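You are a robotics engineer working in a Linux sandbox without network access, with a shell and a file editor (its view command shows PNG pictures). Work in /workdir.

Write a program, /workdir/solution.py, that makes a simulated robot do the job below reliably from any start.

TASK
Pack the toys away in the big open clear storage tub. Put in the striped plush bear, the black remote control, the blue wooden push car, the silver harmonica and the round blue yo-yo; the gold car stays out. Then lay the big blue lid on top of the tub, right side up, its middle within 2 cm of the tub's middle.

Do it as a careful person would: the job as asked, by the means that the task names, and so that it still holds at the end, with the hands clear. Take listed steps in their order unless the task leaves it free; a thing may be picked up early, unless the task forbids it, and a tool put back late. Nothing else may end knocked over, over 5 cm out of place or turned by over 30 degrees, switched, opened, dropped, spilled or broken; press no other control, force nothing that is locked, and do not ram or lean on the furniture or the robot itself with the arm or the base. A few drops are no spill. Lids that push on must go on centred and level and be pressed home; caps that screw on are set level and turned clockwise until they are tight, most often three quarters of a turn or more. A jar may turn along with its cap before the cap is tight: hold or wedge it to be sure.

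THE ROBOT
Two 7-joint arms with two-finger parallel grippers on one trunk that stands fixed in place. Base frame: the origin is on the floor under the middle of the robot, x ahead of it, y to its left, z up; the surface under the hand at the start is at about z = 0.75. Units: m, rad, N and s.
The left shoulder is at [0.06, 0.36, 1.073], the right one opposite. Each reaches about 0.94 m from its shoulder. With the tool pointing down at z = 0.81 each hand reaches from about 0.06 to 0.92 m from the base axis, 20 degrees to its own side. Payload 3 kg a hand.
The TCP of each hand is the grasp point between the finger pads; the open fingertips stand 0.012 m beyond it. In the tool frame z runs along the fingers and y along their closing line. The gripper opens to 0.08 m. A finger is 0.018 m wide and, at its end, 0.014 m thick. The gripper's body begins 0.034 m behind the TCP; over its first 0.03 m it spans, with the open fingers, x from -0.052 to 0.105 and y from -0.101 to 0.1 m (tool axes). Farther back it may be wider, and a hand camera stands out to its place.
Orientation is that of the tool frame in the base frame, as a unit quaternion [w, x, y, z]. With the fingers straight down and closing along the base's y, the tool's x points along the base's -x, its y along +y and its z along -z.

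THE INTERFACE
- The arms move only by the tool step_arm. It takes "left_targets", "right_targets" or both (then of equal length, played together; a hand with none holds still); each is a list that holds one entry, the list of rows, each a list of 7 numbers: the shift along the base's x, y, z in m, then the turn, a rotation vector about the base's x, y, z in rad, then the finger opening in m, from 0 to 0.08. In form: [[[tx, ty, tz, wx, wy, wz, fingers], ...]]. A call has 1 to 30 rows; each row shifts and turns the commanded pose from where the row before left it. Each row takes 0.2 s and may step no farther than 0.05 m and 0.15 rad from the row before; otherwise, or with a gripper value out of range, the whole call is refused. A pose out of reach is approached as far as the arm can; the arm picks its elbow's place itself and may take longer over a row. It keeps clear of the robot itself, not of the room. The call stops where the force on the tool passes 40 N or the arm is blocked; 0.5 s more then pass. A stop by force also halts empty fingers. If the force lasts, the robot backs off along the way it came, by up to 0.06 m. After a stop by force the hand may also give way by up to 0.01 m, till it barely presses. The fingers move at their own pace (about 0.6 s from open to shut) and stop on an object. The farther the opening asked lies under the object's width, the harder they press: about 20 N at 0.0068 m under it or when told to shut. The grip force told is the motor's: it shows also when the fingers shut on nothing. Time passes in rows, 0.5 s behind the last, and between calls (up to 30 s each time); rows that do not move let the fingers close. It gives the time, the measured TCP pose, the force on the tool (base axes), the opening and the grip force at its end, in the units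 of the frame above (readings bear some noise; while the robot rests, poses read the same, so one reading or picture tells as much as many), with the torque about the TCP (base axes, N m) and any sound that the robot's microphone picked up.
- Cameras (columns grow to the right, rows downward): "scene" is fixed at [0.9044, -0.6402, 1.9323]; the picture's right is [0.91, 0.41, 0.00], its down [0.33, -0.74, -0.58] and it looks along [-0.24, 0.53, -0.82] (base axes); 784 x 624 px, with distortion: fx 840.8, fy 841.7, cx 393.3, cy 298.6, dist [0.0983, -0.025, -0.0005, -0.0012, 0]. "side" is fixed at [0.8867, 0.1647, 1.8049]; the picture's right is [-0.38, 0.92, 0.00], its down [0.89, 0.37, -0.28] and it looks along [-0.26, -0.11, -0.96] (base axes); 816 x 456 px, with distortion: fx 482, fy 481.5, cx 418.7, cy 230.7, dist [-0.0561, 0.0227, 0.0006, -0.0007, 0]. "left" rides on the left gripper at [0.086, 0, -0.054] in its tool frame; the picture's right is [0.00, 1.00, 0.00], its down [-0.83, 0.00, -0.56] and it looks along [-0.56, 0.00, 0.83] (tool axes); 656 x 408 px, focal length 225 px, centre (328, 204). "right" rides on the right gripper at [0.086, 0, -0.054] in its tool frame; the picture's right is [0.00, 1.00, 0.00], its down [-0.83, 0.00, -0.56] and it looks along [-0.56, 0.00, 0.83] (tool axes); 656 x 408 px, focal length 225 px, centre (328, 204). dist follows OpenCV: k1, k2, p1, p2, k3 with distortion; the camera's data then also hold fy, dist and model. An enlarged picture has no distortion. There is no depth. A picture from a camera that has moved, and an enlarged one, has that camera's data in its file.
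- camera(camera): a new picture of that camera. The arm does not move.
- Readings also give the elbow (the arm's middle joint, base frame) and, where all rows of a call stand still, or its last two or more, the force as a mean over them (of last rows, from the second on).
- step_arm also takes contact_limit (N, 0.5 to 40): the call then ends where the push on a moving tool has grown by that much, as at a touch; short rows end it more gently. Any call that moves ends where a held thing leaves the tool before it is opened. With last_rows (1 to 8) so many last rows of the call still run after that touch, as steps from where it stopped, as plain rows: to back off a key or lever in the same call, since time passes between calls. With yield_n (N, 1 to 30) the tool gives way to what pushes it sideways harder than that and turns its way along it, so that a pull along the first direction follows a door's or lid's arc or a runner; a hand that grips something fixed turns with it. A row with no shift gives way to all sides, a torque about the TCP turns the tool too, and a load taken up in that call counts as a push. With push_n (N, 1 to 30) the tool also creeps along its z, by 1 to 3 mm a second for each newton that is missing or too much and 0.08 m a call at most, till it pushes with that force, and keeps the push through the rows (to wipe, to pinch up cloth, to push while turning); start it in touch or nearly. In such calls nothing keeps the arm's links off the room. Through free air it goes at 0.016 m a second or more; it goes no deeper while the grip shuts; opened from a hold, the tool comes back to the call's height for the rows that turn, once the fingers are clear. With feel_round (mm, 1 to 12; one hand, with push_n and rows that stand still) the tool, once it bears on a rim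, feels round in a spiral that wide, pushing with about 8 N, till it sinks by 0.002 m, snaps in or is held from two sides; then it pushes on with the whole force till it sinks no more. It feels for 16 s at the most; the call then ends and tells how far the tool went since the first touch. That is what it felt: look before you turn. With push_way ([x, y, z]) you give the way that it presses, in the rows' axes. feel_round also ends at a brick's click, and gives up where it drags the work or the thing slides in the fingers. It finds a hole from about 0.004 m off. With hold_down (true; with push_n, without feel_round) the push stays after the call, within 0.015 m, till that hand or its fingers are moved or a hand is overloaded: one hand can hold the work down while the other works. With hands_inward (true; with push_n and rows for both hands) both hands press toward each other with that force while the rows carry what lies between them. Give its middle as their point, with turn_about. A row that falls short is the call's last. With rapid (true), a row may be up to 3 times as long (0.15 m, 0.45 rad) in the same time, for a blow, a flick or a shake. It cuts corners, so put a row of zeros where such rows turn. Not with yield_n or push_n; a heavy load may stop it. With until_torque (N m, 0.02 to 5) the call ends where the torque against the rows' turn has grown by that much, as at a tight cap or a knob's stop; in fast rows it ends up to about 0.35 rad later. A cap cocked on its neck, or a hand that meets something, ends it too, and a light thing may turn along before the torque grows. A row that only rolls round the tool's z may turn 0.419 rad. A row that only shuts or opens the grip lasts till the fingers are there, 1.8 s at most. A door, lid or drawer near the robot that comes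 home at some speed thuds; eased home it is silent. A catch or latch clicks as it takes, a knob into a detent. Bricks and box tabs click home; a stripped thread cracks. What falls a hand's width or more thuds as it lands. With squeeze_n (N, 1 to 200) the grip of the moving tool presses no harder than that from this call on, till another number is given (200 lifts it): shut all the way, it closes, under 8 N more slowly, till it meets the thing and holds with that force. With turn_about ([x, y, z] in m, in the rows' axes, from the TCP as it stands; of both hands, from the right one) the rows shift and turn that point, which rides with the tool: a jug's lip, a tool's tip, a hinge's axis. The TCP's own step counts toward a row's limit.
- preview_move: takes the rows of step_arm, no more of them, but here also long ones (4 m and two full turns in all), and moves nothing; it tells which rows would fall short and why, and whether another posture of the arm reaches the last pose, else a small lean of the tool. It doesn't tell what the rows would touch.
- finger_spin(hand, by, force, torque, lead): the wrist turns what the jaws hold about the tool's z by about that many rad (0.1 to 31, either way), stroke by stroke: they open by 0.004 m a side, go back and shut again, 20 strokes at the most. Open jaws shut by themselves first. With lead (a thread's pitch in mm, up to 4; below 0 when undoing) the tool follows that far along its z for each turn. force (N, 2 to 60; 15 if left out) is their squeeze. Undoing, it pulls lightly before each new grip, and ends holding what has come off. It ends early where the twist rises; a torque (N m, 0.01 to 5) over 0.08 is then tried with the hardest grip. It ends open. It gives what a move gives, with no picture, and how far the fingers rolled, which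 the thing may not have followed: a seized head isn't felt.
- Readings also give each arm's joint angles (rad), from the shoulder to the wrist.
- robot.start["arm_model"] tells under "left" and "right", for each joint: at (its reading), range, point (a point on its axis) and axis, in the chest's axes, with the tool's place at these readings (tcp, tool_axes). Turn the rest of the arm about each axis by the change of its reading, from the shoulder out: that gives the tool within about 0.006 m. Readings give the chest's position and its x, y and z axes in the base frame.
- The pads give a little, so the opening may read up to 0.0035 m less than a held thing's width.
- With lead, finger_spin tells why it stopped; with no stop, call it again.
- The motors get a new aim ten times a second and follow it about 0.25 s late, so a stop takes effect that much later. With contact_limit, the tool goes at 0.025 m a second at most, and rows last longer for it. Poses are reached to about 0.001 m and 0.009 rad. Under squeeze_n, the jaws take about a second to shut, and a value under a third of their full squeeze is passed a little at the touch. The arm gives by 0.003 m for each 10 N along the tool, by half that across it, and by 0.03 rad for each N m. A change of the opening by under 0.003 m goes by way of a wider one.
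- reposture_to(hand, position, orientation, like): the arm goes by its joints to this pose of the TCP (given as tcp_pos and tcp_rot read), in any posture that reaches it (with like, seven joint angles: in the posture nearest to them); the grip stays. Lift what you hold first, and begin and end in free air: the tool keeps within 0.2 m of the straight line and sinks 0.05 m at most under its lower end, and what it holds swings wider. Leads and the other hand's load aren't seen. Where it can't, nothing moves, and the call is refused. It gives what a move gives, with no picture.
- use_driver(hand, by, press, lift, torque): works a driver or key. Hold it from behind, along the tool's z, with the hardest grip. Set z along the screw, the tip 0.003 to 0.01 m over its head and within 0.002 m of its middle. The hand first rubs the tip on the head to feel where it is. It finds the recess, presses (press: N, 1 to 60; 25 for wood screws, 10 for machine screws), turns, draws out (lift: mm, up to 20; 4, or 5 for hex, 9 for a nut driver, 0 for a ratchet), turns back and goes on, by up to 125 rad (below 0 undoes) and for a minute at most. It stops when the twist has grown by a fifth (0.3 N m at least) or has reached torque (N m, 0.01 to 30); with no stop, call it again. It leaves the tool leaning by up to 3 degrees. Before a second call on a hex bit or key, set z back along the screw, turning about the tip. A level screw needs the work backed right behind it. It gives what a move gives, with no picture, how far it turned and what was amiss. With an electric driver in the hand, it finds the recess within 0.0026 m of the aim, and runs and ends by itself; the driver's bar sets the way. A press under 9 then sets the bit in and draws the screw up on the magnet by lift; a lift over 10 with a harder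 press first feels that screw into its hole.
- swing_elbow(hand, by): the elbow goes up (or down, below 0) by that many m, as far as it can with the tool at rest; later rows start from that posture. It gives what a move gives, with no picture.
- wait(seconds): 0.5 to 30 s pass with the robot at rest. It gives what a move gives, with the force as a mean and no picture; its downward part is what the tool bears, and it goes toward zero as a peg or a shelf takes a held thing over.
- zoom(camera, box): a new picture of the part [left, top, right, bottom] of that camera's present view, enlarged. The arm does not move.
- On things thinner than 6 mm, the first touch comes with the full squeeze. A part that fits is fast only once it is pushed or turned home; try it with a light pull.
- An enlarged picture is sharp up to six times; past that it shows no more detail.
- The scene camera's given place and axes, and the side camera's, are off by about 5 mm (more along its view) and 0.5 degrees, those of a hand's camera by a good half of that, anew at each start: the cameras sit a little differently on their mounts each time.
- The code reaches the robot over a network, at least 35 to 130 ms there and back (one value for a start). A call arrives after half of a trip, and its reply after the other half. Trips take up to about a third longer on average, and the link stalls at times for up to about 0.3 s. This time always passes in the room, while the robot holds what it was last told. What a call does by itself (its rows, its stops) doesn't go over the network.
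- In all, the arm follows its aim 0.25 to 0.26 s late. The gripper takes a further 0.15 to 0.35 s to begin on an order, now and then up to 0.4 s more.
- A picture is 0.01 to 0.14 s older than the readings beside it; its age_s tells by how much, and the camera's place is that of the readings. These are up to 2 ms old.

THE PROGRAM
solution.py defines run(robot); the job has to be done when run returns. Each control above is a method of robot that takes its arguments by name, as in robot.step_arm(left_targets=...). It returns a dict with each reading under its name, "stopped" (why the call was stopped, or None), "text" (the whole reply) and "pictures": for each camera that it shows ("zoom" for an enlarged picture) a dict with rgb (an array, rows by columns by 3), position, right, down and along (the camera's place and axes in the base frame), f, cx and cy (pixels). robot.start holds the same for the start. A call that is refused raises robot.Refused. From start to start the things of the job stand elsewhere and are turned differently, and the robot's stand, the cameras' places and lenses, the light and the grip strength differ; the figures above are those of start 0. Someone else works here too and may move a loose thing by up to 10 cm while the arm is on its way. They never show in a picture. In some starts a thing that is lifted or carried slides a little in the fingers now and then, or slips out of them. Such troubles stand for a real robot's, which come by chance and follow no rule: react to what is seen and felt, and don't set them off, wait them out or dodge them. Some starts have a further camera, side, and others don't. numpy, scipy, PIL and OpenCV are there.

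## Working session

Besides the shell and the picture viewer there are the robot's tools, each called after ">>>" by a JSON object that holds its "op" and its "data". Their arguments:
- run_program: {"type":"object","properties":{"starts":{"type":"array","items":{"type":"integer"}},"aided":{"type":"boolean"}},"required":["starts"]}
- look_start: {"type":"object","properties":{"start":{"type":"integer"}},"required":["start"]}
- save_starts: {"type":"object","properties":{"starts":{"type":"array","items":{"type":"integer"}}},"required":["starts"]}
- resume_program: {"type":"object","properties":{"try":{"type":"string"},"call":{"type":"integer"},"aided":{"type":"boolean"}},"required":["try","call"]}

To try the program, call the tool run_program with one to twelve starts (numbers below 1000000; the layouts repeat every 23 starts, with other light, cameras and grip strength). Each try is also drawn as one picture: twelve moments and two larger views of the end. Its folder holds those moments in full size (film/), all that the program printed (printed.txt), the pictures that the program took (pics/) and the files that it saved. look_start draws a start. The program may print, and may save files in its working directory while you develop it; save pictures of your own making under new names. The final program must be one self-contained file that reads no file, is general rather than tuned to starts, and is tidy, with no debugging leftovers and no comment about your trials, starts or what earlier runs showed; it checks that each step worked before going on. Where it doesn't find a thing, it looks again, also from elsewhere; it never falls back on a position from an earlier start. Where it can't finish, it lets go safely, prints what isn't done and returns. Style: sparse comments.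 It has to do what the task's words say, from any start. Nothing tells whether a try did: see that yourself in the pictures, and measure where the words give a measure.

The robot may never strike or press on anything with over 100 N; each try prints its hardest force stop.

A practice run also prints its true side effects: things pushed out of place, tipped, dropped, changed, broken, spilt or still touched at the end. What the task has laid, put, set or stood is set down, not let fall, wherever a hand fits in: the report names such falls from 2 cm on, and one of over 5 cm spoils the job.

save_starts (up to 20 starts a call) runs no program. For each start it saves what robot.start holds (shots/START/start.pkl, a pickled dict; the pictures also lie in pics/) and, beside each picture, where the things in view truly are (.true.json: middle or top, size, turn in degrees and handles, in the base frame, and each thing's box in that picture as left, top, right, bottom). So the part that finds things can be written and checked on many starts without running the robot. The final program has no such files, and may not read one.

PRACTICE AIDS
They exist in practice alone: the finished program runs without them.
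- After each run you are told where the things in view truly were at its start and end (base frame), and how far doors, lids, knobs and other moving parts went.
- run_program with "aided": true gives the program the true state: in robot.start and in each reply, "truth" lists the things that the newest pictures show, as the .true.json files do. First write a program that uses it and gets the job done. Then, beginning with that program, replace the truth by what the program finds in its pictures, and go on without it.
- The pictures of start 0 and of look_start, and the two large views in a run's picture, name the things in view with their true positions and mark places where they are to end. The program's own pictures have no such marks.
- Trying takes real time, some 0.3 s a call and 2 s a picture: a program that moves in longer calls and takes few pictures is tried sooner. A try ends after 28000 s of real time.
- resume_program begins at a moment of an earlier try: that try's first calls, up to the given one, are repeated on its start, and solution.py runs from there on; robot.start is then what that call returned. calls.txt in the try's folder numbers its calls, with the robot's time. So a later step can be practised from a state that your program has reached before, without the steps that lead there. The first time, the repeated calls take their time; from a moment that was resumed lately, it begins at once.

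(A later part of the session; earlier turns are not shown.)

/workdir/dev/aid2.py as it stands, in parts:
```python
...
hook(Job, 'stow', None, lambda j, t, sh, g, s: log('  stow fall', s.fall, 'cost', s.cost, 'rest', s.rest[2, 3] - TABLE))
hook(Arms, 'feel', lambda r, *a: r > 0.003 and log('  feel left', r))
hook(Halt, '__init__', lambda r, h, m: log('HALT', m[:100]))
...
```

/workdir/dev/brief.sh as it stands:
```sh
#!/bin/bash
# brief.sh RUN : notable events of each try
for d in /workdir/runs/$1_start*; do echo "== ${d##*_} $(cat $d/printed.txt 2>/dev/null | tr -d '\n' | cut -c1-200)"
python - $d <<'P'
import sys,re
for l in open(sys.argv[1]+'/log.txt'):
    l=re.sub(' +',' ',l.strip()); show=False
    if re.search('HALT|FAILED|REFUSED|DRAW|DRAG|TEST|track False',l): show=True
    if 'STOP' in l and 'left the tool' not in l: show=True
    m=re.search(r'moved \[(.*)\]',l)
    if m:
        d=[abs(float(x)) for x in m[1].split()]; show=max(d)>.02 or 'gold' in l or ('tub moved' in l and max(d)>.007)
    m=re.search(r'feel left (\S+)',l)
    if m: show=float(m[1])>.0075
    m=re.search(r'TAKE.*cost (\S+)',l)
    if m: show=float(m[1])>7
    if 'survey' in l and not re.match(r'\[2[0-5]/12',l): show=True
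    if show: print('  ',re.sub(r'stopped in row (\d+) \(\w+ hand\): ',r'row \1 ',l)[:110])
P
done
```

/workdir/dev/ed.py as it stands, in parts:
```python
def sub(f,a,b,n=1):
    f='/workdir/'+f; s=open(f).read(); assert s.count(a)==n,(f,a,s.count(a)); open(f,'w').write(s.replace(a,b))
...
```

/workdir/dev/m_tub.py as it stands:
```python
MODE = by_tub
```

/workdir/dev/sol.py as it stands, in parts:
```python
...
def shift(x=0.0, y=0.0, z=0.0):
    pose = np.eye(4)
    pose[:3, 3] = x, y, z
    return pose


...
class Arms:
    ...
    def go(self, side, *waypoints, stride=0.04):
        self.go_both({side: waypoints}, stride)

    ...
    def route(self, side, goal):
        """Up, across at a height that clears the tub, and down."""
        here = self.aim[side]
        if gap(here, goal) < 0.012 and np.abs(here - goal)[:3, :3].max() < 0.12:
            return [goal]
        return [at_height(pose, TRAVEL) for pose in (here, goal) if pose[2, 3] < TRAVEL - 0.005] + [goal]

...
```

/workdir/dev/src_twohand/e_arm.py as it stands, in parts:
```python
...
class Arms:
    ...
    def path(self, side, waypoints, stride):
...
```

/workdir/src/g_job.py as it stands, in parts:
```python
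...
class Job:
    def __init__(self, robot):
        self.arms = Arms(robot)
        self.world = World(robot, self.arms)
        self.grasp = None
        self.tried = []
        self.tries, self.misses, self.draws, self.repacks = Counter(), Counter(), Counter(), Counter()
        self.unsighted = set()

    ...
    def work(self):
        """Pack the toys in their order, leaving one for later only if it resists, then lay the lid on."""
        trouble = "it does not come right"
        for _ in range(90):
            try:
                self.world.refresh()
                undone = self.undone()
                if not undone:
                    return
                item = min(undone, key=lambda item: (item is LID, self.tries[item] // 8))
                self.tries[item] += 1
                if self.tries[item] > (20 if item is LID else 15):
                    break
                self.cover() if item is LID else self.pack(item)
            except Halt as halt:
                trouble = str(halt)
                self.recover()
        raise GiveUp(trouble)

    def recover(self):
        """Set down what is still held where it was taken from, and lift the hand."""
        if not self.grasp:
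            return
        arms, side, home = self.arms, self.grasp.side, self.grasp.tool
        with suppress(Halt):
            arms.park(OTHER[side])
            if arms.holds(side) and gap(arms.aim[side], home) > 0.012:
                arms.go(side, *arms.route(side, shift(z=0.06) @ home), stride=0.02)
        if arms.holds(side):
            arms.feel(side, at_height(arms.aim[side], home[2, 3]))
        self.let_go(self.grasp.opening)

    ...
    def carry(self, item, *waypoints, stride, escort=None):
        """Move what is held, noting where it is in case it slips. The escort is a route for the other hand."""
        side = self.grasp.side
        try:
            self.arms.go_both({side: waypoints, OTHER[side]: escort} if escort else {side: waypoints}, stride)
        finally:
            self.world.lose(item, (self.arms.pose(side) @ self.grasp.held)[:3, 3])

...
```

>>> {"op": "run_program", "data": {"starts": [1,5,13,20], "aided": true}}

```text
start 1: the program crashed; ended at 114 s after 43 calls; force stops 0; side effects: plush bee is still touched; picture: runs/064_start1/film.png
truly, at the start (base frame, m): striped plush bear middle [0.607, -0.129, 0.78]; clear storage tub middle [0.524, 0.132, 0.804], turned -168.0 degrees; blue wooden push car middle [0.939, 0.319, 0.785], turned -37.0 degrees; black remote control middle [0.816, -0.159, 0.765], turned -94.0 degrees; yo-yo middle [0.902, 0.171, 0.768], turned -148.0 degrees; harmonica middle [0.723, 0.02, 0.76], turned 86.0 degrees; blue tub lid middle [0.378, -0.19, 0.757], turned -90.0 degrees; left car door middle [0.728, -0.398, 0.779], turned to 0.0 degrees (shut 0.0, open 60.0); rear axle middle [0.671, -0.432, 0.765], turned to -0.0 degrees (shut 0.0, open 360.0); gold toy car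 middle [0.723, -0.431, 0.781], turned -89.0 degrees; orange forward key middle [0.802, -0.125, 0.767], slid to -0.0 (shut 0.0, open 0.002); left front wheel middle [0.775, -0.394, 0.765], turned to 0.0 degrees (shut 0.0, open 360.0); right car door middle [0.729, -0.465, 0.779], turned to 0.0 degrees (shut 0.0, open 60.0); battery middle [0.61, 0.385, 0.761], turned 3.0 degrees; battery middle [0.61, 0.42, 0.761], turned 0.0 degrees
truly, at the end (base frame, m): striped plush bear middle [0.731, -0.073, 0.778]; clear storage tub middle [0.524, 0.132, 0.804], turned -168.0 degrees; blue wooden push car middle [0.939, 0.319, 0.785], turned -37.0 degrees; black remote control middle [0.816, -0.159, 0.765], turned -94.0 degrees; yo-yo middle [0.902, 0.171, 0.768], turned -148.0 degrees; harmonica middle [0.723, 0.02, 0.76], turned 86.0 degrees; blue tub lid middle [0.378, -0.19, 0.757], turned -90.0 degrees; orange forward key middle [0.802, -0.125, 0.767], slid to -0.0 (shut 0.0, open 0.002); black reverse key middle [0.802, -0.156, 0.766], slid to -0.0 (shut 0.0, open 0.002); clear pencil case middle [0.917, -0.186, 0.76], turned -90.0 degrees; clear pencil case lid middle [0.981, -0.186, 0.791], turned to 134.7 degrees (shut 0.0, open 110.0); left front wheel middle [0.775, -0.394, 0.765], turned to 0.0 degrees (shut 0.0, open 360.0); left car door middle [0.728, -0.398, 0.779], turned to 0.0 degrees (shut 0.0, open 60.0); sponge middle [0.6, 0.595, 0.766]; plastic cup middle [0.725, 0.62, 0.8], turned -90.0 degrees; gold toy car middle [0.723, -0.431, 0.781], turned -89.0 degrees
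truly, parts that move: left car door turns from 0 (shut) to 60 (open) degrees: 0 at the start, 0 to 0 on the way, 0 at the end; rear axle turns from 0 (shut) to 360 (open) degrees: -0 at the start, -0 to -0 on the way, -0 at the end; orange forward key slides from 0 (shut) to 2 (open) mm: -0 at the start, -0 to -0 on the way, -0 at the end; left front wheel turns from 0 (shut) to 360 (open) degrees: 0 at the start, 0 to 0 on the way, 0 at the end; right car door turns from 0 (shut) to 60 (open) degrees: 0 at the start, 0 to 0 on the way, 0 at the end; black reverse key slides from 0 (shut) to 2 (open) mm: -0 at the start, -0 to -0 on the way, -0 at the end; kitchen scale tare button slides from 0 (shut) to 2 (open) mm: -0 at the start, -0 to -0 on the way, -0 at the end; surface spray bottle trigger turns from 0 (shut) to 20 (open) degrees: -0 at the start, -0 to -0 on the way, -0 at the end
Traceback (most recent call last):
  File "solution.py", line 1921, in run
    try: _run(Spy(robot))
         ~~~~^^^^^^^^^^^^
  File "solution.py", line 1832, in run
    job.work()
    ~~~~~~~~^^
  File "solution.py", line 1636, in work
    self.cover() if item is LID else self.pack(item)
                                     ~~~~~~~~~^^^^^^
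  File "solution.py", line 1987, in pack
    if MODE(j, toy, opts, rng):
       ~~~~^^^^^^^^^^^^^^^^^^^
  File "solution.py", line 1962, in by_tub
    j.drag(toy, replace(p, tool=tool), -back); j.tried.clear()
    ~~~~~~^^^^^^^^^^^^^^^^^^^^^^^^^^^^^^^^^^^
  File "solution.py", line 1897, in g
    r = f(*a, **k)
  File "solution.py", line 1760, in drag
    left = arms.feel(side, shift(z=-0.015) @ press.tool, 2, via=[over @ PORCH, over])
  File "solution.py", line 1898, in g
    after and after(r, *a, **k)
              ~~~~~^^^^^^^^^^^^
TypeError: <lambda>() got an unexpected keyword argument 'via'

start 5: the program crashed; ended at 120 s after 45 calls; force stops 0; side effects: plush bee is still touched; picture: runs/064_start5/film.png
truly, at the start (base frame, m): striped plush bear middle [0.647, -0.083, 0.78]; clear storage tub middle [0.513, 0.163, 0.804], turned -4.0 degrees; blue wooden push car middle [0.777, 0.265, 0.785], turned -119.0 degrees; black remote control middle [0.643, -0.251, 0.765], turned -85.0 degrees; yo-yo middle [0.774, 0.149, 0.768], turned 30.0 degrees; harmonica middle [0.83, 0.037, 0.76], turned -58.0 degrees; blue tub lid middle [0.414, -0.19, 0.757], turned -90.0 degrees; orange forward key middle [0.625, -0.22, 0.767], slid to -0.0 (shut 0.0, open 0.002); battery middle [0.56, 0.385, 0.761], turned 3.0 degrees; front push car wheels middle [0.759, 0.232, 0.766], turned to 0.0 degrees (shut 0.0, open 360.0); battery middle [0.56, 0.42, 0.761], turned 0.0 degrees; white battery tray middle [0.56, 0.42, 0.757], turned -90.0 degrees
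truly, at the end (base frame, m): striped plush bear middle [0.633, -0.078, 0.778]; clear storage tub middle [0.513, 0.163, 0.804], turned -4.0 degrees; blue wooden push car middle [0.777, 0.265, 0.785], turned -119.0 degrees; black remote control middle [0.643, -0.251, 0.765], turned -85.0 degrees; yo-yo middle [0.774, 0.149, 0.768], turned 30.0 degrees; harmonica middle [0.83, 0.037, 0.76], turned -58.0 degrees; blue tub lid middle [0.414, -0.19, 0.757], turned -90.0 degrees; orange forward key middle [0.625, -0.22, 0.767], slid to -0.0 (shut 0.0, open 0.002); black reverse key middle [0.629, -0.25, 0.766], slid to -0.0 (shut 0.0, open 0.002); clear pencil case middle [0.867, -0.186, 0.76], turned -90.0 degrees; clear pencil case lid middle [0.931, -0.186, 0.791], turned to 134.7 degrees (shut 0.0, open 110.0); left car door middle [0.765, -0.398, 0.779], turned to 0.0 degrees (shut 0.0, open 60.0); left front wheel middle [0.812, -0.394, 0.765], turned to 0.0 degrees (shut 0.0, open 360.0); rear axle middle [0.708, -0.432, 0.765], turned to -0.0 degrees (shut 0.0, open 360.0); gold toy car middle [0.76, -0.431, 0.781], turned -89.0 degrees; front push car wheels middle [0.759, 0.232, 0.766], turned to 0.0 degrees (shut 0.0, open 360.0)
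truly, parts that move: orange forward key slides from 0 (shut) to 2 (open) mm: -0 at the start, -0 to -0 on the way, -0 at the end; front push car wheels turns from 0 (shut) to 360 (open) degrees: 0 at the start, 0 to 0 on the way, 0 at the end; rear axle turns from 0 (shut) to 360 (open) degrees: -0 at the start, -0 to -0 on the way, -0 at the end; kitchen scale tare button slides from 0 (shut) to 2 (open) mm: -0 at the start, -0 to -0 on the way, -0 at the end; left car door turns from 0 (shut) to 60 (open) degrees: 0 at the start, 0 to 0 on the way, 0 at the end; black reverse key slides from 0 (shut) to 2 (open) mm: -0 at the start, -0 to -0 on the way, -0 at the end; rear push car wheels turns from 0 (shut) to 360 (open) degrees: 0 at the start, 0 to 0 on the way, 0 at the end; clear pencil case lid turns from 0 (shut) to 110 (open) degrees: 134.7 at the start, 134.7 to 134.7 on the way, 134.7 at the end
Traceback (most recent call last):
  File "solution.py", line 1921, in run
    try: _run(Spy(robot))
         ~~~~^^^^^^^^^^^^
  File "solution.py", line 1832, in run
    job.work()
    ~~~~~~~~^^
  File "solution.py", line 1636, in work
    self.cover() if item is LID else self.pack(item)
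                                     ~~~~~~~~~^^^^^^
  File "solution.py", line 1987, in pack
    if MODE(j, toy, opts, rng):
       ~~~~^^^^^^^^^^^^^^^^^^^
  File "solution.py", line 1962, in by_tub
    j.drag(toy, replace(p, tool=tool), -back); j.tried.clear()
    ~~~~~~^^^^^^^^^^^^^^^^^^^^^^^^^^^^^^^^^^^
  File "solution.py", line 1897, in g
    r = f(*a, **k)
  File "solution.py", line 1760, in drag
    left = arms.feel(side, shift(z=-0.015) @ press.tool, 2, via=[over @ PORCH, over])
  File "solution.py", line 1898, in g
    after and after(r, *a, **k)
              ~~~~~^^^^^^^^^^^^
TypeError: <lambda>() got an unexpected keyword argument 'via'

start 13: the program crashed; ended at 115 s after 45 calls; force stops 0; side effects: plush bee is still touched; picture: runs/064_start13/film.png
truly, at the start (base frame, m): striped plush bear middle [0.613, -0.157, 0.78]; clear storage tub middle [0.56, 0.133, 0.804], turned -86.0 degrees; blue wooden push car middle [0.88, 0.145, 0.785], turned -73.0 degrees; black remote control middle [0.773, -0.143, 0.765], turned -43.0 degrees; yo-yo middle [0.856, 0.271, 0.768], turned -63.0 degrees; harmonica middle [0.806, 0.011, 0.76], turned 33.0 degrees; blue tub lid middle [0.39, -0.14, 0.757], turned -90.0 degrees; orange forward key middle [0.737, -0.132, 0.767], slid to -0.0 (shut 0.0, open 0.002); black reverse key middle [0.761, -0.152, 0.766], slid to -0.0 (shut 0.0, open 0.002); left car door middle [0.74, -0.347, 0.779], turned to 0.0 degrees (shut 0.0, open 60.0); rear axle middle [0.683, -0.382, 0.765], turned to -0.0 degrees (shut 0.0, open 360.0); gold toy car middle [0.735, -0.381, 0.781], turned -89.0 degrees; left front wheel middle [0.787, -0.344, 0.765], turned to 0.0 degrees (shut 0.0, open 360.0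); battery middle [0.61, 0.435, 0.761], turned 3.0 degrees; right car door middle [0.741, -0.414, 0.779], turned to 0.0 degrees (shut 0.0, open 60.0); battery middle [0.61, 0.47, 0.761], turned 0.0 degrees
truly, at the end (base frame, m): striped plush bear middle [0.708, 0.386, 0.778]; clear storage tub middle [0.56, 0.133, 0.804], turned -86.0 degrees; blue wooden push car middle [0.88, 0.145, 0.785], turned -73.0 degrees; black remote control middle [0.773, -0.143, 0.765], turned -43.0 degrees; yo-yo middle [0.856, 0.271, 0.768], turned -63.0 degrees; harmonica middle [0.806, 0.011, 0.76], turned 33.0 degrees; blue tub lid middle [0.39, -0.14, 0.757], turned -90.0 degrees; kitchen scale tare button middle [0.779, 0.47, 0.769], slid to -0.0 (shut 0.0, open 0.002); battery middle [0.61, 0.435, 0.761], turned 3.0 degrees; battery middle [0.61, 0.47, 0.761], turned 0.0 degrees; white battery tray middle [0.61, 0.47, 0.757], turned -90.0 degrees; battery middle [0.61, 0.505, 0.761], turned -3.0 degrees; kitchen scale middle [0.865, 0.525, 0.759], turned -90.0 degrees; rear push car wheels middle [0.869, 0.181, 0.766], turned to 0.0 degrees (shut 0.0, open 360.0); plastic cup middle [0.725, 0.67, 0.8], turned -90.0 degrees; sponge middle [0.6, 0.645, 0.766]
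truly, parts that move: orange forward key slides from 0 (shut) to 2 (open) mm: -0 at the start, -0 to -0 on the way, -0 at the end; black reverse key slides from 0 (shut) to 2 (open) mm: -0 at the start, -0 to -0 on the way, -0 at the end; left car door turns from 0 (shut) to 60 (open) degrees: 0 at the start, 0 to 0 on the way, 0 at the end; rear axle turns from 0 (shut) to 360 (open) degrees: -0 at the start, -0 to -0 on the way, -0 at the end; left front wheel turns from 0 (shut) to 360 (open) degrees: 0 at the start, 0 to 0 on the way, 0 at the end; right car door turns from 0 (shut) to 60 (open) degrees: 0 at the start, 0 to 0 on the way, 0 at the end; rear push car wheels turns from 0 (shut) to 360 (open) degrees: 0 at the start, 0 to 0 on the way, 0 at the end; front push car wheels turns from 0 (shut) to 360 (open) degrees: 0 at the start, 0 to 0 on the way, 0 at the end
Traceback (most recent call last):
  File "solution.py", line 1921, in run
    try: _run(Spy(robot))
         ~~~~^^^^^^^^^^^^
  File "solution.py", line 1832, in run
    job.work()
    ~~~~~~~~^^
  File "solution.py", line 1636, in work
    self.cover() if item is LID else self.pack(item)
                                     ~~~~~~~~~^^^^^^
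  File "solution.py", line 1987, in pack
    if MODE(j, toy, opts, rng):
       ~~~~^^^^^^^^^^^^^^^^^^^
  File "solution.py", line 1962, in by_tub
    j.drag(toy, replace(p, tool=tool), -back); j.tried.clear()
    ~~~~~~^^^^^^^^^^^^^^^^^^^^^^^^^^^^^^^^^^^
  File "solution.py", line 1897, in g
    r = f(*a, **k)
  File "solution.py", line 1760, in drag
    left = arms.feel(side, shift(z=-0.015) @ press.tool, 2, via=[over @ PORCH, over])
  File "solution.py", line 1898, in g
    after and after(r, *a, **k)
              ~~~~~^^^^^^^^^^^^
TypeError: <lambda>() got an unexpected keyword argument 'via'

start 20: the program crashed; ended at 443 s after 191 calls; force stops 0; side effects: remote is still touched; picture: runs/064_start20/film.png
truly, at the start (base frame, m): striped plush bear middle [0.502, -0.37, 0.78]; clear storage tub middle [0.487, 0.186, 0.804], turned 109.0 degrees; blue wooden push car middle [0.852, 0.381, 0.785], turned -1.0 degrees; black remote control middle [0.713, -0.092, 0.765], turned 3.0 degrees; yo-yo middle [0.875, 0.132, 0.768], turned 96.0 degrees; harmonica middle [0.691, 0.054, 0.76], turned -64.0 degrees; blue tub lid middle [0.37, -0.167, 0.757], turned -90.0 degrees; battery middle [0.56, 0.485, 0.761], turned 3.0 degrees; battery middle [0.56, 0.52, 0.761], turned 0.0 degrees; white battery tray middle [0.56, 0.52, 0.757], turned -90.0 degrees; rear push car wheels middle [0.814, 0.381, 0.766], turned to 0.0 degrees (shut 0.0, open 360.0); kitchen scale tare button middle [0.729, 0.52, 0.769], slid to -0.0 (shut 0.0, open 0.002); battery middle [0.56, 0.555, 0.761], turned -3.0 degrees; left car door middle [0.72, -0.375, 0.779], turned to 0.0 degrees (shut 0.0, open 60.0); front push car wheels middle [0.89, 0.38, 0.766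], turned to 0.0 degrees (shut 0.0, open 360.0); rear axle middle [0.663, -0.409, 0.765], turned to -0.0 degrees (shut 0.0, open 360.0)
truly, at the end (base frame, m): striped plush bear middle [0.443, 0.181, 0.784]; clear storage tub middle [0.488, 0.187, 0.804], turned 110.0 degrees; blue wooden push car middle [0.852, 0.381, 0.785], turned -1.0 degrees; black remote control middle [0.572, -0.047, 0.765], turned -163.0 degrees; yo-yo middle [0.875, 0.132, 0.768], turned 96.0 degrees; harmonica middle [0.691, 0.054, 0.76], turned -64.0 degrees; blue tub lid middle [0.37, -0.167, 0.757], turned -90.0 degrees; orange forward key middle [0.599, -0.022, 0.766], slid to -0.0 (shut 0.0, open 0.002); black reverse key middle [0.57, -0.033, 0.766], slid to -0.0 (shut 0.0, open 0.002); clear pencil case middle [0.867, -0.086, 0.76], turned -90.0 degrees; clear pencil case lid middle [0.931, -0.086, 0.791], turned to 134.7 degrees (shut 0.0, open 110.0); battery middle [0.56, 0.555, 0.761], turned -3.0 degrees; sponge middle [0.55, 0.695, 0.766]; battery middle [0.56, 0.52, 0.761], turned 0.0 degrees; white battery tray middle [0.56, 0.52, 0.757], turned -90.0 degrees; battery middle [0.56, 0.485, 0.761], turned 3.0 degrees
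truly, parts that move: rear push car wheels turns from 0 (shut) to 360 (open) degrees: 0 at the start, 0 to 0 on the way, 0 at the end; kitchen scale tare button slides from 0 (shut) to 2 (open) mm: -0 at the start, -0 to -0 on the way, -0 at the end; left car door turns from 0 (shut) to 60 (open) degrees: 0 at the start, 0 to 0 on the way, 0 at the end; front push car wheels turns from 0 (shut) to 360 (open) degrees: 0 at the start, 0 to 0 on the way, 0 at the end; rear axle turns from 0 (shut) to 360 (open) degrees: -0 at the start, -0 to -0 on the way, -0 at the end; right car door turns from 0 (shut) to 60 (open) degrees: 0 at the start, 0 to 0 on the way, 0 at the end; left front wheel turns from 0 (shut) to 360 (open) degrees: 0 at the start, 0 to 0 on the way, 0 at the end; orange forward key slides from 0 (shut) to 2 (open) mm: -0 at the start, -0 to -0 on the way, -0 at the end
Traceback (most recent call last):
  File "solution.py", line 1921, in run
    try: _run(Spy(robot))
         ~~~~^^^^^^^^^^^^
  File "solution.py", line 1832, in run
    job.work()
    ~~~~~~~~^^
  File "solution.py", line 1636, in work
    self.cover() if item is LID else self.pack(item)
                                     ~~~~~~~~~^^^^^^
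  File "solution.py", line 1987, in pack
    if MODE(j, toy, opts, rng):
       ~~~~^^^^^^^^^^^^^^^^^^^
  File "solution.py", line 1962, in by_tub
    j.drag(toy, replace(p, tool=tool), -back); j.tried.clear()
    ~~~~~~^^^^^^^^^^^^^^^^^^^^^^^^^^^^^^^^^^^
  File "solution.py", line 1897, in g
    r = f(*a, **k)
  File "solution.py", line 1760, in drag
    left = arms.feel(side, shift(z=-0.015) @ press.tool, 2, via=[over @ PORCH, over])
  File "solution.py", line 1898, in g
    after and after(r, *a, **k)
              ~~~~~^^^^^^^^^^^^
TypeError: <lambda>() got an unexpected keyword argument 'via'
```

```bash
cd /workdir && cp dev/v4.py solution.py; dev/brief.sh 064
```

```text
   [27/14] TEST by tub plush bear [ 0.552 -0.021] gap 0.009
   [37/16] DRAG plush bear right cost 5.111 x 0.040 at [ 0.765 -0.083 0.821] lean [ 0. -0.] [-0.174 0.05 -0. ]
   [27/14] TEST by tub plush bear [0.558 0.289] gap 0.011
   [38/16] DRAG plush bear left cost 5.111 x -0.040 at [0.745 0.407 0.817] lean [ 0. -0.] [-0.153 -0.097 -0. ]
   [27/14] TEST by tub plush bear [0.465 0.336] gap 0.005
   [44/17] STOP row 13 the arm was blocked (arm near the other arm); the commanded pose is now the measured one
   [44/17] HALT row 13 the arm was blocked (arm near the other arm); the commanded pose is n
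   [59/19] find FAILED
   [72/24] find FAILED
   [85/32] survey tub e[0 0] y0 lid e[1 1 0] y0 t0/0 s0.90 car e[1 0 0] y1 t0/0 s0.75 yo-y e[ 1 -1 0] y-0 t0/0 s0
   [85/32] TEST by tub plush bear [0.462 0.344] gap 0.012
   [100/35] HALT the arm fell short
   [114/37] find FAILED
   [127/42] find FAILED
   [140/50] survey tub e[0 0] y0 lid e[1 1 0] y0 t0/0 s0.90 car e[1 0 0] y1 t0/0 s0.75 yo-y e[ 1 -1 0] y-0 t0/0 s
   [169/56] TEST by tub remote control [0.528 0.072] gap 0.001
   [183/58] DRAG remote control right cost 8.744 x -0.044 at [ 0.613 -0.035 0.796] lean [34. 25.] [-0.042 0.118 -
   [27/14] TEST by tub plush bear [0.482 0.013] gap 0.006
   [38/16] DRAG plush bear left cost 5.111 x -0.040 at [ 0.671 -0.103 0.819] lean [ 0. -0.] [-0.154 0.095 -0. ]
```

```bash
cd /workdir && python3 - <<'E'
import sys; sys.path.insert(0,'dev')
from ed import *
sub('dev/aid2.py',"lambda r, *a: r > 0.003","lambda r, *a, **k: r > 0.003")
sub('src/g_job.py','''        self.grasp = None
        self.tried = []''','''        self.item = self.grasp = None
        self.tried = []''')
sub('src/g_job.py','''                item = min(undone,''','''                item = self.item = min(undone,''')
sub('src/g_job.py','''                arms.go(side, *arms.route(side, shift(z=0.06) @ home), stride=0.02)''','''                self.carry(self.item, *arms.route(side, shift(z=0.06) @ home), stride=0.02)''')
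E
tail -n1 runs/064_*/log.txt; dev/build.sh dev/truthpose.py dev/aid2.py dev/e25.py dev/m_tub.py; python3 -c "import solution"
```

```text
==> runs/064_start1/log.txt <==
[43/16] cpu 13.914

==> runs/064_start13/log.txt <==
[45/16] cpu 13.057

==> runs/064_start20/log.txt <==
[191/58] cpu 29.084

==> runs/064_start5/log.txt <==
[45/16] cpu 13.706
```

>>> {"op": "run_program", "data": {"starts": [1,5,13,20], "aided": true}}

```text
start 1: the program ran to its end; ended at 1232 s after 482 calls; force stops 0; side effects: none; picture: runs/065_start1/film.png
truly, at the start (base frame, m): striped plush bear middle [0.607, -0.129, 0.78]; clear storage tub middle [0.524, 0.132, 0.804], turned -168.0 degrees; blue wooden push car middle [0.939, 0.319, 0.785], turned -37.0 degrees; black remote control middle [0.816, -0.159, 0.765], turned -94.0 degrees; yo-yo middle [0.902, 0.171, 0.768], turned -148.0 degrees; harmonica middle [0.723, 0.02, 0.76], turned 86.0 degrees; blue tub lid middle [0.378, -0.19, 0.757], turned -90.0 degrees; left car door middle [0.728, -0.398, 0.779], turned to 0.0 degrees (shut 0.0, open 60.0); rear axle middle [0.671, -0.432, 0.765], turned to -0.0 degrees (shut 0.0, open 360.0); gold toy car middle [0.723, -0.431, 0.781], turned -89.0 degrees; orange forward key middle [0.802, -0.125, 0.767], slid to -0.0 (shut 0.0, open 0.002); left front wheel middle [0.775, -0.394, 0.765], turned to 0.0 degrees (shut 0.0, open 360.0); right car door middle [0.729, -0.465, 0.779], turned to 0.0 degrees (shut 0.0, open 60.0); battery middle [0.61, 0.385, 0.761], turned 3.0 degrees; battery middle [0.61, 0.42, 0.761], turned 0.0 degrees
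truly, at the end (base frame, m): striped plush bear middle [0.535, 0.113, 0.786]; clear storage tub middle [0.526, 0.18, 0.804], turned -174.0 degrees; blue wooden push car middle [0.526, 0.23, 0.789], turned 10.0 degrees; black remote control middle [0.559, 0.185, 0.769], turned -174.0 degrees; yo-yo middle [0.462, 0.154, 0.772], turned -106.0 degrees; harmonica middle [0.561, 0.186, 0.795], turned 6.0 degrees; blue tub lid middle [0.378, -0.19, 0.757], turned -90.0 degrees; sponge middle [0.6, 0.595, 0.766]; plastic cup middle [0.725, 0.62, 0.8], turned -90.0 degrees; battery middle [0.61, 0.455, 0.761], turned -3.0 degrees; battery middle [0.61, 0.42, 0.761], turned 0.0 degrees; small steel screwdriver middle [0.698, -0.535, 0.754], turned -149.0 degrees; white battery tray middle [0.61, 0.42, 0.757], turned -90.0 degrees; rear axle middle [0.671, -0.432, 0.765], turned to -0.0 degrees (shut 0.0, open 360.0); right car door middle [0.729, -0.465, 0.779], turned to 0.0 degrees (shut 0.0, open 60.0); battery middle [0.61, 0.385, 0.761], turned 3.0 degrees
truly, parts that move: left car door turns from 0 (shut) to 60 (open) degrees: 0 at the start, 0 to 0 on the way, 0 at the end; rear axle turns from 0 (shut) to 360 (open) degrees: -0 at the start, -0 to -0 on the way, -0 at the end; orange forward key slides from 0 (shut) to 2 (open) mm: -0 at the start, -0 to -0 on the way, -0 at the end; left front wheel turns from 0 (shut) to 360 (open) degrees: 0 at the start, 0 to 0 on the way, 0 at the end; right car door turns from 0 (shut) to 60 (open) degrees: 0 at the start, 0 to 0 on the way, 0 at the end; black reverse key slides from 0 (shut) to 2 (open) mm: -0 at the start, -0 to -0 on the way, -0 at the end; kitchen scale tare button slides from 0 (shut) to 2 (open)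 mm: -0 at the start, -0 to -0 on the way, -0 at the end; surface spray bottle trigger turns from 0 (shut) to 20 (open) degrees: -0 at the start, -0 to -0 on the way, -0 at the end

start 5: the program ran to its end; ended at 900 s after 343 calls; force stops 0; side effects: toy tub was pushed out of place; picture: runs/065_start5/film.png
truly, at the start (base frame, m): striped plush bear middle [0.647, -0.083, 0.78]; clear storage tub middle [0.513, 0.163, 0.804], turned -4.0 degrees; blue wooden push car middle [0.777, 0.265, 0.785], turned -119.0 degrees; black remote control middle [0.643, -0.251, 0.765], turned -85.0 degrees; yo-yo middle [0.774, 0.149, 0.768], turned 30.0 degrees; harmonica middle [0.83, 0.037, 0.76], turned -58.0 degrees; blue tub lid middle [0.414, -0.19, 0.757], turned -90.0 degrees; orange forward key middle [0.625, -0.22, 0.767], slid to -0.0 (shut 0.0, open 0.002); battery middle [0.56, 0.385, 0.761], turned 3.0 degrees; front push car wheels middle [0.759, 0.232, 0.766], turned to 0.0 degrees (shut 0.0, open 360.0); battery middle [0.56, 0.42, 0.761], turned 0.0 degrees; white battery tray middle [0.56, 0.42, 0.757], turned -90.0 degrees
truly, at the end (base frame, m): striped plush bear middle [0.471, 0.216, 0.784]; clear storage tub middle [0.493, 0.281, 0.804], turned -16.0 degrees; blue wooden push car middle [0.5, 0.338, 0.789], turned 163.0 degrees; black remote control middle [0.459, 0.295, 0.769], turned -16.0 degrees; yo-yo middle [0.559, 0.257, 0.772], turned 2.0 degrees; harmonica middle [0.459, 0.294, 0.799], turned 165.0 degrees; blue tub lid middle [0.414, -0.19, 0.757], turned -90.0 degrees; sponge middle [0.55, 0.595, 0.766]; plastic cup middle [0.675, 0.62, 0.8], turned -90.0 degrees; battery middle [0.574, 0.471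, 0.761], turned -9.0 degrees; surface spray bottle trigger middle [0.844, 0.62, 0.93], turned to -0.0 degrees (shut 0.0, open 20.0); battery middle [0.57, 0.435, 0.761], turned -6.0 degrees; white battery tray middle [0.571, 0.437, 0.757], turned -96.0 degrees; battery middle [0.567, 0.401, 0.761], turned -3.0 degrees; front push car wheels middle [0.463, 0.349, 0.77], turned to 4.7 degrees (shut 0.0, open 360.0); rear axle middle [0.708, -0.432, 0.765], turned to -0.0 degrees (shut 0.0, open 360.0)
truly, parts that move: orange forward key slides from 0 (shut) to 2 (open) mm: -0 at the start, -0 to -0 on the way, -0 at the end; front push car wheels turns from 0 (shut) to 360 (open) degrees: 0 at the start, -7.9 to 4.7 on the way, 4.7 at the end; rear axle turns from 0 (shut) to 360 (open) degrees: -0 at the start, -0 to -0 on the way, -0 at the end; kitchen scale tare button slides from 0 (shut) to 2 (open) mm: -0 at the start, -0 to -0 on the way, -0 at the end; left car door turns from 0 (shut) to 60 (open) degrees: 0 at the start, 0 to 0 on the way, 0 at the end; black reverse key slides from 0 (shut) to 2 (open) mm: -0 at the start, -0 to -0 on the way, -0 at the end; rear push car wheels turns from 0 (shut) to 360 (open) degrees: 0 at the start, -12.7 to 0 on the way, -0.1 at the end; clear pencil case lid turns from 0 (shut) to 110 (open) degrees: 134.7 at the start, 134.7 to 134.7 on the way, 134.7 at the end

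start 13: the program ran to its end; ended at 702 s after 255 calls; force stops 0; side effects: none; picture: runs/065_start13/film.png
truly, at the start (base frame, m): striped plush bear middle [0.613, -0.157, 0.78]; clear storage tub middle [0.56, 0.133, 0.804], turned -86.0 degrees; blue wooden push car middle [0.88, 0.145, 0.785], turned -73.0 degrees; black remote control middle [0.773, -0.143, 0.765], turned -43.0 degrees; yo-yo middle [0.856, 0.271, 0.768], turned -63.0 degrees; harmonica middle [0.806, 0.011, 0.76], turned 33.0 degrees; blue tub lid middle [0.39, -0.14, 0.757], turned -90.0 degrees; orange forward key middle [0.737, -0.132, 0.767], slid to -0.0 (shut 0.0, open 0.002); black reverse key middle [0.761, -0.152, 0.766], slid to -0.0 (shut 0.0, open 0.002); left car door middle [0.74, -0.347, 0.779], turned to 0.0 degrees (shut 0.0, open 60.0); rear axle middle [0.683, -0.382, 0.765], turned to -0.0 degrees (shut 0.0, open 360.0); gold toy car middle [0.735, -0.381, 0.781], turned -89.0 degrees; left front wheel middle [0.787, -0.344, 0.765], turned to 0.0 degrees (shut 0.0, open 360.0); battery middle [0.61, 0.435, 0.761], turned 3.0 degrees; right car door middle [0.741, -0.414, 0.779], turned to 0.0 degrees (shut 0.0, open 60.0); battery middle [0.61, 0.47, 0.761], turned 0.0 degrees
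truly, at the end (base frame, m): striped plush bear middle [0.568, 0.225, 0.785]; clear storage tub middle [0.551, 0.158, 0.804], turned -102.0 degrees; blue wooden push car middle [0.53, 0.112, 0.789], turned 172.0 degrees; black remote control middle [0.515, 0.164, 0.769], turned -13.0 degrees; yo-yo middle [0.625, 0.168, 0.772], turned -51.0 degrees; harmonica middle [0.509, 0.165, 0.795], turned 168.0 degrees; blue tub lid middle [0.39, -0.14, 0.757], turned -90.0 degrees; sponge middle [0.6, 0.645, 0.766]; battery middle [0.61, 0.505, 0.761], turned -3.0 degrees; battery middle [0.61, 0.47, 0.761], turned 0.0 degrees; plastic cup middle [0.725, 0.67, 0.8], turned -90.0 degrees; white battery tray middle [0.61, 0.47, 0.757], turned -90.0 degrees; battery middle [0.61, 0.435, 0.761], turned 3.0 degrees; small steel screwdriver middle [0.71, -0.485, 0.754], turned -149.0 degrees; surface spray bottle trigger middle [0.894, 0.67, 0.93], turned to -0.0 degrees (shut 0.0, open 20.0); rear axle middle [0.683, -0.382, 0.765], turned to -0.0 degrees (shut 0.0, open 360.0)
truly, parts that move: orange forward key slides from 0 (shut) to 2 (open) mm: -0 at the start, -0 to -0 on the way, -0 at the end; black reverse key slides from 0 (shut) to 2 (open) mm: -0 at the start, -0 to -0 on the way, -0 at the end; left car door turns from 0 (shut) to 60 (open) degrees: 0 at the start, 0 to 0 on the way, 0 at the end; rear axle turns from 0 (shut) to 360 (open) degrees: -0 at the start, -0 to -0 on the way, -0 at the end; left front wheel turns from 0 (shut) to 360 (open) degrees: 0 at the start, 0 to 0 on the way, 0 at the end; right car door turns from 0 (shut) to 60 (open) degrees: 0 at the start, 0 to 0 on the way, 0 at the end; rear push car wheels turns from 0 (shut) to 360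 (open) degrees: 0 at the start, -10.1 to 14.1 on the way, 14.1 at the end; front push car wheels turns from 0 (shut) to 360 (open) degrees: 0 at the start, 0 to 25.9 on the way, 25.9 at the end

start 20: the program ran to its end; ended at 938 s after 357 calls; force stops 0; side effects: none; picture: runs/065_start20/film.png
truly, at the start (base frame, m): striped plush bear middle [0.502, -0.37, 0.78]; clear storage tub middle [0.487, 0.186, 0.804], turned 109.0 degrees; blue wooden push car middle [0.852, 0.381, 0.785], turned -1.0 degrees; black remote control middle [0.713, -0.092, 0.765], turned 3.0 degrees; yo-yo middle [0.875, 0.132, 0.768], turned 96.0 degrees; harmonica middle [0.691, 0.054, 0.76], turned -64.0 degrees; blue tub lid middle [0.37, -0.167, 0.757], turned -90.0 degrees; battery middle [0.56, 0.485, 0.761], turned 3.0 degrees; battery middle [0.56, 0.52, 0.761], turned 0.0 degrees; white battery tray middle [0.56, 0.52, 0.757], turned -90.0 degrees; rear push car wheels middle [0.814, 0.381, 0.766], turned to 0.0 degrees (shut 0.0, open 360.0); kitchen scale tare button middle [0.729, 0.52, 0.769], slid to -0.0 (shut 0.0, open 0.002); battery middle [0.56, 0.555, 0.761], turned -3.0 degrees; left car door middle [0.72, -0.375, 0.779], turned to 0.0 degrees (shut 0.0, open 60.0); front push car wheels middle [0.89, 0.38, 0.766], turned to 0.0 degrees (shut 0.0, open 360.0); rear axle middle [0.663, -0.409, 0.765], turned to -0.0 degrees (shut 0.0, open 360.0)
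truly, at the end (base frame, m): striped plush bear middle [0.47, 0.236, 0.786]; clear storage tub middle [0.493, 0.175, 0.804], turned 110.0 degrees; blue wooden push car middle [0.524, 0.126, 0.789], turned 23.0 degrees; black remote control middle [0.525, 0.183, 0.769], turned -160.0 degrees; yo-yo middle [0.425, 0.165, 0.772], turned -62.0 degrees; harmonica middle [0.528, 0.187, 0.795], turned 20.0 degrees; blue tub lid middle [0.37, -0.167, 0.757], turned -90.0 degrees; battery middle [0.56, 0.555, 0.761], turned -3.0 degrees; sponge middle [0.55, 0.695, 0.766]; battery middle [0.56, 0.52, 0.761], turned 0.0 degrees; white battery tray middle [0.56, 0.52, 0.757], turned -90.0 degrees; battery middle [0.56, 0.485, 0.761], turned 3.0 degrees; plastic cup middle [0.675, 0.72, 0.8], turned -90.0 degrees; surface spray bottle trigger middle [0.844, 0.72, 0.93], turned to -0.0 degrees (shut 0.0, open 20.0); kitchen scale tare button middle [0.729, 0.52, 0.769], slid to -0.0 (shut 0.0, open 0.002); small steel screwdriver middle [0.691, -0.513, 0.754], turned -149.0 degrees
truly, parts that move: rear push car wheels turns from 0 (shut) to 360 (open) degrees: 0 at the start, -17.5 to 0 on the way, -3.9 at the end; kitchen scale tare button slides from 0 (shut) to 2 (open) mm: -0 at the start, -0 to -0 on the way, -0 at the end; left car door turns from 0 (shut) to 60 (open) degrees: 0 at the start, 0 to 0 on the way, 0 at the end; front push car wheels turns from 0 (shut) to 360 (open) degrees: 0 at the start, -9 to 2.4 on the way, 2.2 at the end; rear axle turns from 0 (shut) to 360 (open) degrees: -0 at the start, -0 to -0 on the way, -0 at the end; right car door turns from 0 (shut) to 60 (open) degrees: 0 at the start, 0 to 0 on the way, 0 at the end; left front wheel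 turns from 0 (shut) to 360 (open) degrees: 0 at the start, 0 to 0 on the way, 0 at the end; orange forward key slides from 0 (shut) to 2 (open) mm: -0 at the start, -0 to -0 on the way, -0 at the end
```

```bash
cd /workdir && cp dev/v4.py solution.py; dev/brief.sh 065
```

```text
== start1 
   [27/14] TEST by tub plush bear [ 0.552 -0.022] gap 0.009
   [37/16] DRAG plush bear right cost 5.111 x 0.040 at [ 0.765 -0.083 0.821] lean [ 0. -0.] [-0.174 0.05 -0. ]
   [48/16] TESTED plush bear
   [57/20] DRAG plush bear right cost 5.111 x 0.040 at [ 0.606 -0.027 0.82 ] lean [ 0. -0.] [-0.056 -0.029 0. ]
   [80/24] TAKE plush bear left cost 27.464 grip (-0.025 0.000 2) lean [15. -5.]
   [84/25] feel left 0.030
   [84/25] HALT the fingers do not get round the plush bear
   [102/29] TAKE plush bear right cost 29.542 grip (-0.025 0.000 2) lean [12. 13.]
   [109/30] feel left 0.036
   [109/30] HALT the fingers do not get round the plush bear
   [124/34] TAKE plush bear left cost 28.498 grip (-0.025 0.000 2) lean [10. 5.]
   [129/35] feel left 0.033
   [129/35] HALT the fingers do not get round the plush bear
   [150/39] DRAG plush bear right cost 7.986 x -0.040 at [ 0.49 -0.007 0.821] lean [30. -4.] [ 0.072 -0.07 0. ]
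   [156/39] feel left 0.008
   [183/45] DRAW [ 0.032 -0.05 0. ] 0.002
   [220/54] TEST by tub remote control [0.548 0.008] gap 0.009
   [234/56] DRAG remote control right cost 8.235 x -0.024 at [ 0.551 -0.12 0.796] lean [42. 0.] [-0.027 0.122 -0.
   [244/56] TESTED remote control
   [285/68] DRAW [-0.109 -0.03 0. ] 0.002
   [297/72] TEST by tub push car [0.504 0.277] gap 0.006
   [308/74] DRAG push car left cost 5.855 x -0.009 at [0.469 0.397 0.824] lean [ 0. -0.] [ 0.026 -0.122 -0. ]
   [313/74] feel left 0.016
   [315/74] t 792 clear storage tub moved [ 0.004 -0.014 0. ] tilt 0
   [318/74] TESTED push car
   [351/85] DRAW [ 0.038 -0.051 0. ] 0.002
   [366/89] TEST by tub harmonica [0.502 0.249] gap 0.009
   [377/91] DRAG harmonica left cost 8.272 x -0.022 at [0.452 0.371 0.786] lean [-41. -10.] [ 0.027 -0.122 -0. ]
   [382/91] feel left 0.015
   [387/91] TESTED harmonica
   [395/95] DRAG harmonica left cost 6.875 x 0.000 at [0.501 0.261 0.786] lean [-30. 3.] [-0.031 0.097 0. ]
   [400/95] feel left 0.015
   [430/104] TEST by tub yo-yo [ 0.541 -0.023] gap 0.010
   [441/106] DRAG yo-yo left cost 5.445 x 0.019 at [ 0.569 -0.164 0.797] lean [ 0. -0.] [-0.027 0.122 -0. ]
   [448/106] feel left 0.016
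   [449/106] t 1147 clear storage tub moved [-0.003 0.04 0. ] tilt 0
   [450/106] t 1149 clear storage tub moved [0. 0.018 0. ] tilt 0
   [453/106] TESTED yo-yo
   [463/110] track False tub e[ 2 -59] y7
== start13 
   [27/14] TEST by tub plush bear [0.557 0.289] gap 0.011
   [38/16] DRAG plush bear left cost 5.111 x -0.040 at [0.744 0.408 0.817] lean [ 0. -0.] [-0.153 -0.097 -0. ]
   [50/16] TESTED plush bear
   [58/20] DRAG plush bear left cost 6.049 x -0.040 at [0.594 0.296 0.82 ] lean [-15. 0.] [-0.139 0.037 0. ]
   [63/20] feel left 0.008
   [64/20] t 179 striped plush bear moved [-0.095 -0.004 0.006] tilt None
   [78/24] DRAG plush bear left cost 5.111 x 0.040 at [0.415 0.272 0.82 ] lean [ 0. -0.] [0.266 0.079 0. ]
   [83/24] feel left 0.011
   [84/24] t 232 striped plush bear moved [ 0.103 0.021 -0.002] tilt None
   [85/24] t 238 striped plush bear moved [ 0.091 -0.014 0.003] tilt None
   [97/28] DRAG plush bear left cost 5.111 x 0.040 at [0.605 0.292 0.821] lean [ 0. -0.] [0.105 0.053 0. ]
   [102/28] feel left 0.008
   [103/28] t 288 striped plush bear moved [0.088 0.014 0.004] tilt None
   [103/28] t 288 clear storage tub moved [-0.005 0.024 0. ] tilt 0
   [105/28] t 292 striped plush bear moved [ 0.005 0.045 -0.003] tilt None
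   [115/32] track False tub e[ 4 -24] y17
   [159/42] TEST by tub push car [0.695 0.144] gap 0.006
   [169/44] DRAG push car left cost 5.855 x -0.009 at [0.819 0.128 0.824] lean [ 0. -0.] [-0.122 0.025 -0. ]
   [174/44] feel left 0.016
   [175/44] t 470 blue wooden push car moved [-0.037 0.008 0. ] tilt 0
   [179/44] TESTED push car
== start20 
   [27/14] TEST by tub plush bear [0.465 0.337] gap 0.005
   [39/16] STOP row 14 the arm was blocked (arm near the other arm); the commanded pose is now the measured one
   [39/16] HALT row 14 the arm was blocked (arm near the other arm); the commanded pose is n
   [57/20] TEST by tub plush bear [0.458 0.334] gap 0.004
   [75/23] DRAG plush bear right cost 5.111 x -0.040 at [0.239 0.368 0.817] lean [ 0. -0.] [ 0.179 -0.027 -0. ]
   [78/23] HALT the arm fell short
   [80/23] REFUSED reposture_to it found no way there; nothing moved
   [117/32] TEST by tub remote control [0.526 0.071] gap 0.001
   [129/34] DRAG remote control right cost 8.744 x -0.044 at [ 0.611 -0.035 0.796] lean [34. 25.] [-0.041 0.118 -
   [137/34] feel left 0.015
   [142/34] TESTED remote control
   [151/38] DRAG remote control left cost 6.875 x 0.000 at [0.532 0.064 0.794] lean [29. 9.] [ 0.048 -0.102 0. ]
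   [156/38] feel left 0.015
   [187/47] TEST by tub push car [0.434 0.32 ] gap 0.008
   [198/49] DRAG push car left cost 5.855 x -0.009 at [0.401 0.441 0.824] lean [ 0. -0.] [ 0.041 -0.118 -0. ]
   [203/49] feel left 0.016
   [205/49] t 550 clear storage tub moved [ 0.006 -0.011 0. ] tilt 0
   [208/49] TESTED push car
   [239/58] TEST by tub harmonica [0.424 0.287] gap 0.011
   [250/60] DRAG harmonica left cost 8.250 x 0.000 at [0.381 0.409 0.785] lean [-52. -2.] [ 0.043 -0.117 -0. ]
   [256/60] feel left 0.015
   [261/60] TESTED harmonica
   [275/66] DRAW [0.029 0.08 0. ] 0.002
   [307/75] TEST by tub yo-yo [0.431 0.308] gap 0.012
   [318/77] DRAG yo-yo left cost 6.875 x 0.000 at [0.389 0.424 0.801] lean [-30. -4.] [ 0.043 -0.117 -0. ]
   [323/77] feel left 0.015
   [328/77] TESTED yo-yo
== start5 
   [27/14] TEST by tub plush bear [0.482 0.013] gap 0.006
   [38/16] DRAG plush bear left cost 5.111 x -0.040 at [ 0.671 -0.103 0.819] lean [ 0. -0.] [-0.154 0.095 -0. ]
   [46/16] t 130 striped plush bear moved [-0.087 0.059 -0.002] tilt None
   [47/16] t 135 striped plush bear moved [-0.058 0.043 0.001] tilt None
   [47/16] t 135 clear storage tub moved [-0.038 0.052 0. ] tilt 0
   [50/16] TESTED plush bear
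   [60/20] track False tub e[ 39 -52] y10
   [75/23] DRAW [ 0.068 -0.069 0. ] 0.002
   [120/32] TEST by tub remote control [0.434 0.095] gap 0.009
   [135/34] DRAG remote control left cost 7.625 x 0.000 at [ 0.403 -0.028 0.794] lean [ 38. -19.] [ 0.03 0.121 -0
   [144/34] feel left 0.015
   [149/34] TESTED remote control
   [159/38] DRAG remote control left cost 4.938 x 0.000 at [0.428 0.058 0.793] lean [12. -8.] [ 0.165 -0.084 0. ]
   [164/38] feel left 0.016
   [217/52] TEST by tub harmonica [0.429 0.107] gap 0.003
   [224/54] HALT row 10 the held thing left the tool; the commanded pose is now the measured
   [236/58] TEST by tub harmonica [0.43 0.108] gap 0.003
   [249/61] HALT row 13 the held thing left the tool; the commanded pose is now the measured
   [287/71] TEST by tub yo-yo [0.419 0.088] gap 0.007
   [298/73] DRAG yo-yo left cost 5.449 x 0.019 at [ 0.383 -0.051 0.797] lean [ 0. -0.] [ 0.03 0.121 -0. ]
   [305/73] feel left 0.016
   [306/73] t 800 clear storage tub moved [0.014 0.044 0. ] tilt 0
   [307/73] t 802 clear storage tub moved [0.005 0.019 0. ] tilt 0
   [310/73] TESTED yo-yo
   [320/77] track False tub e[-19 -62] y2
```

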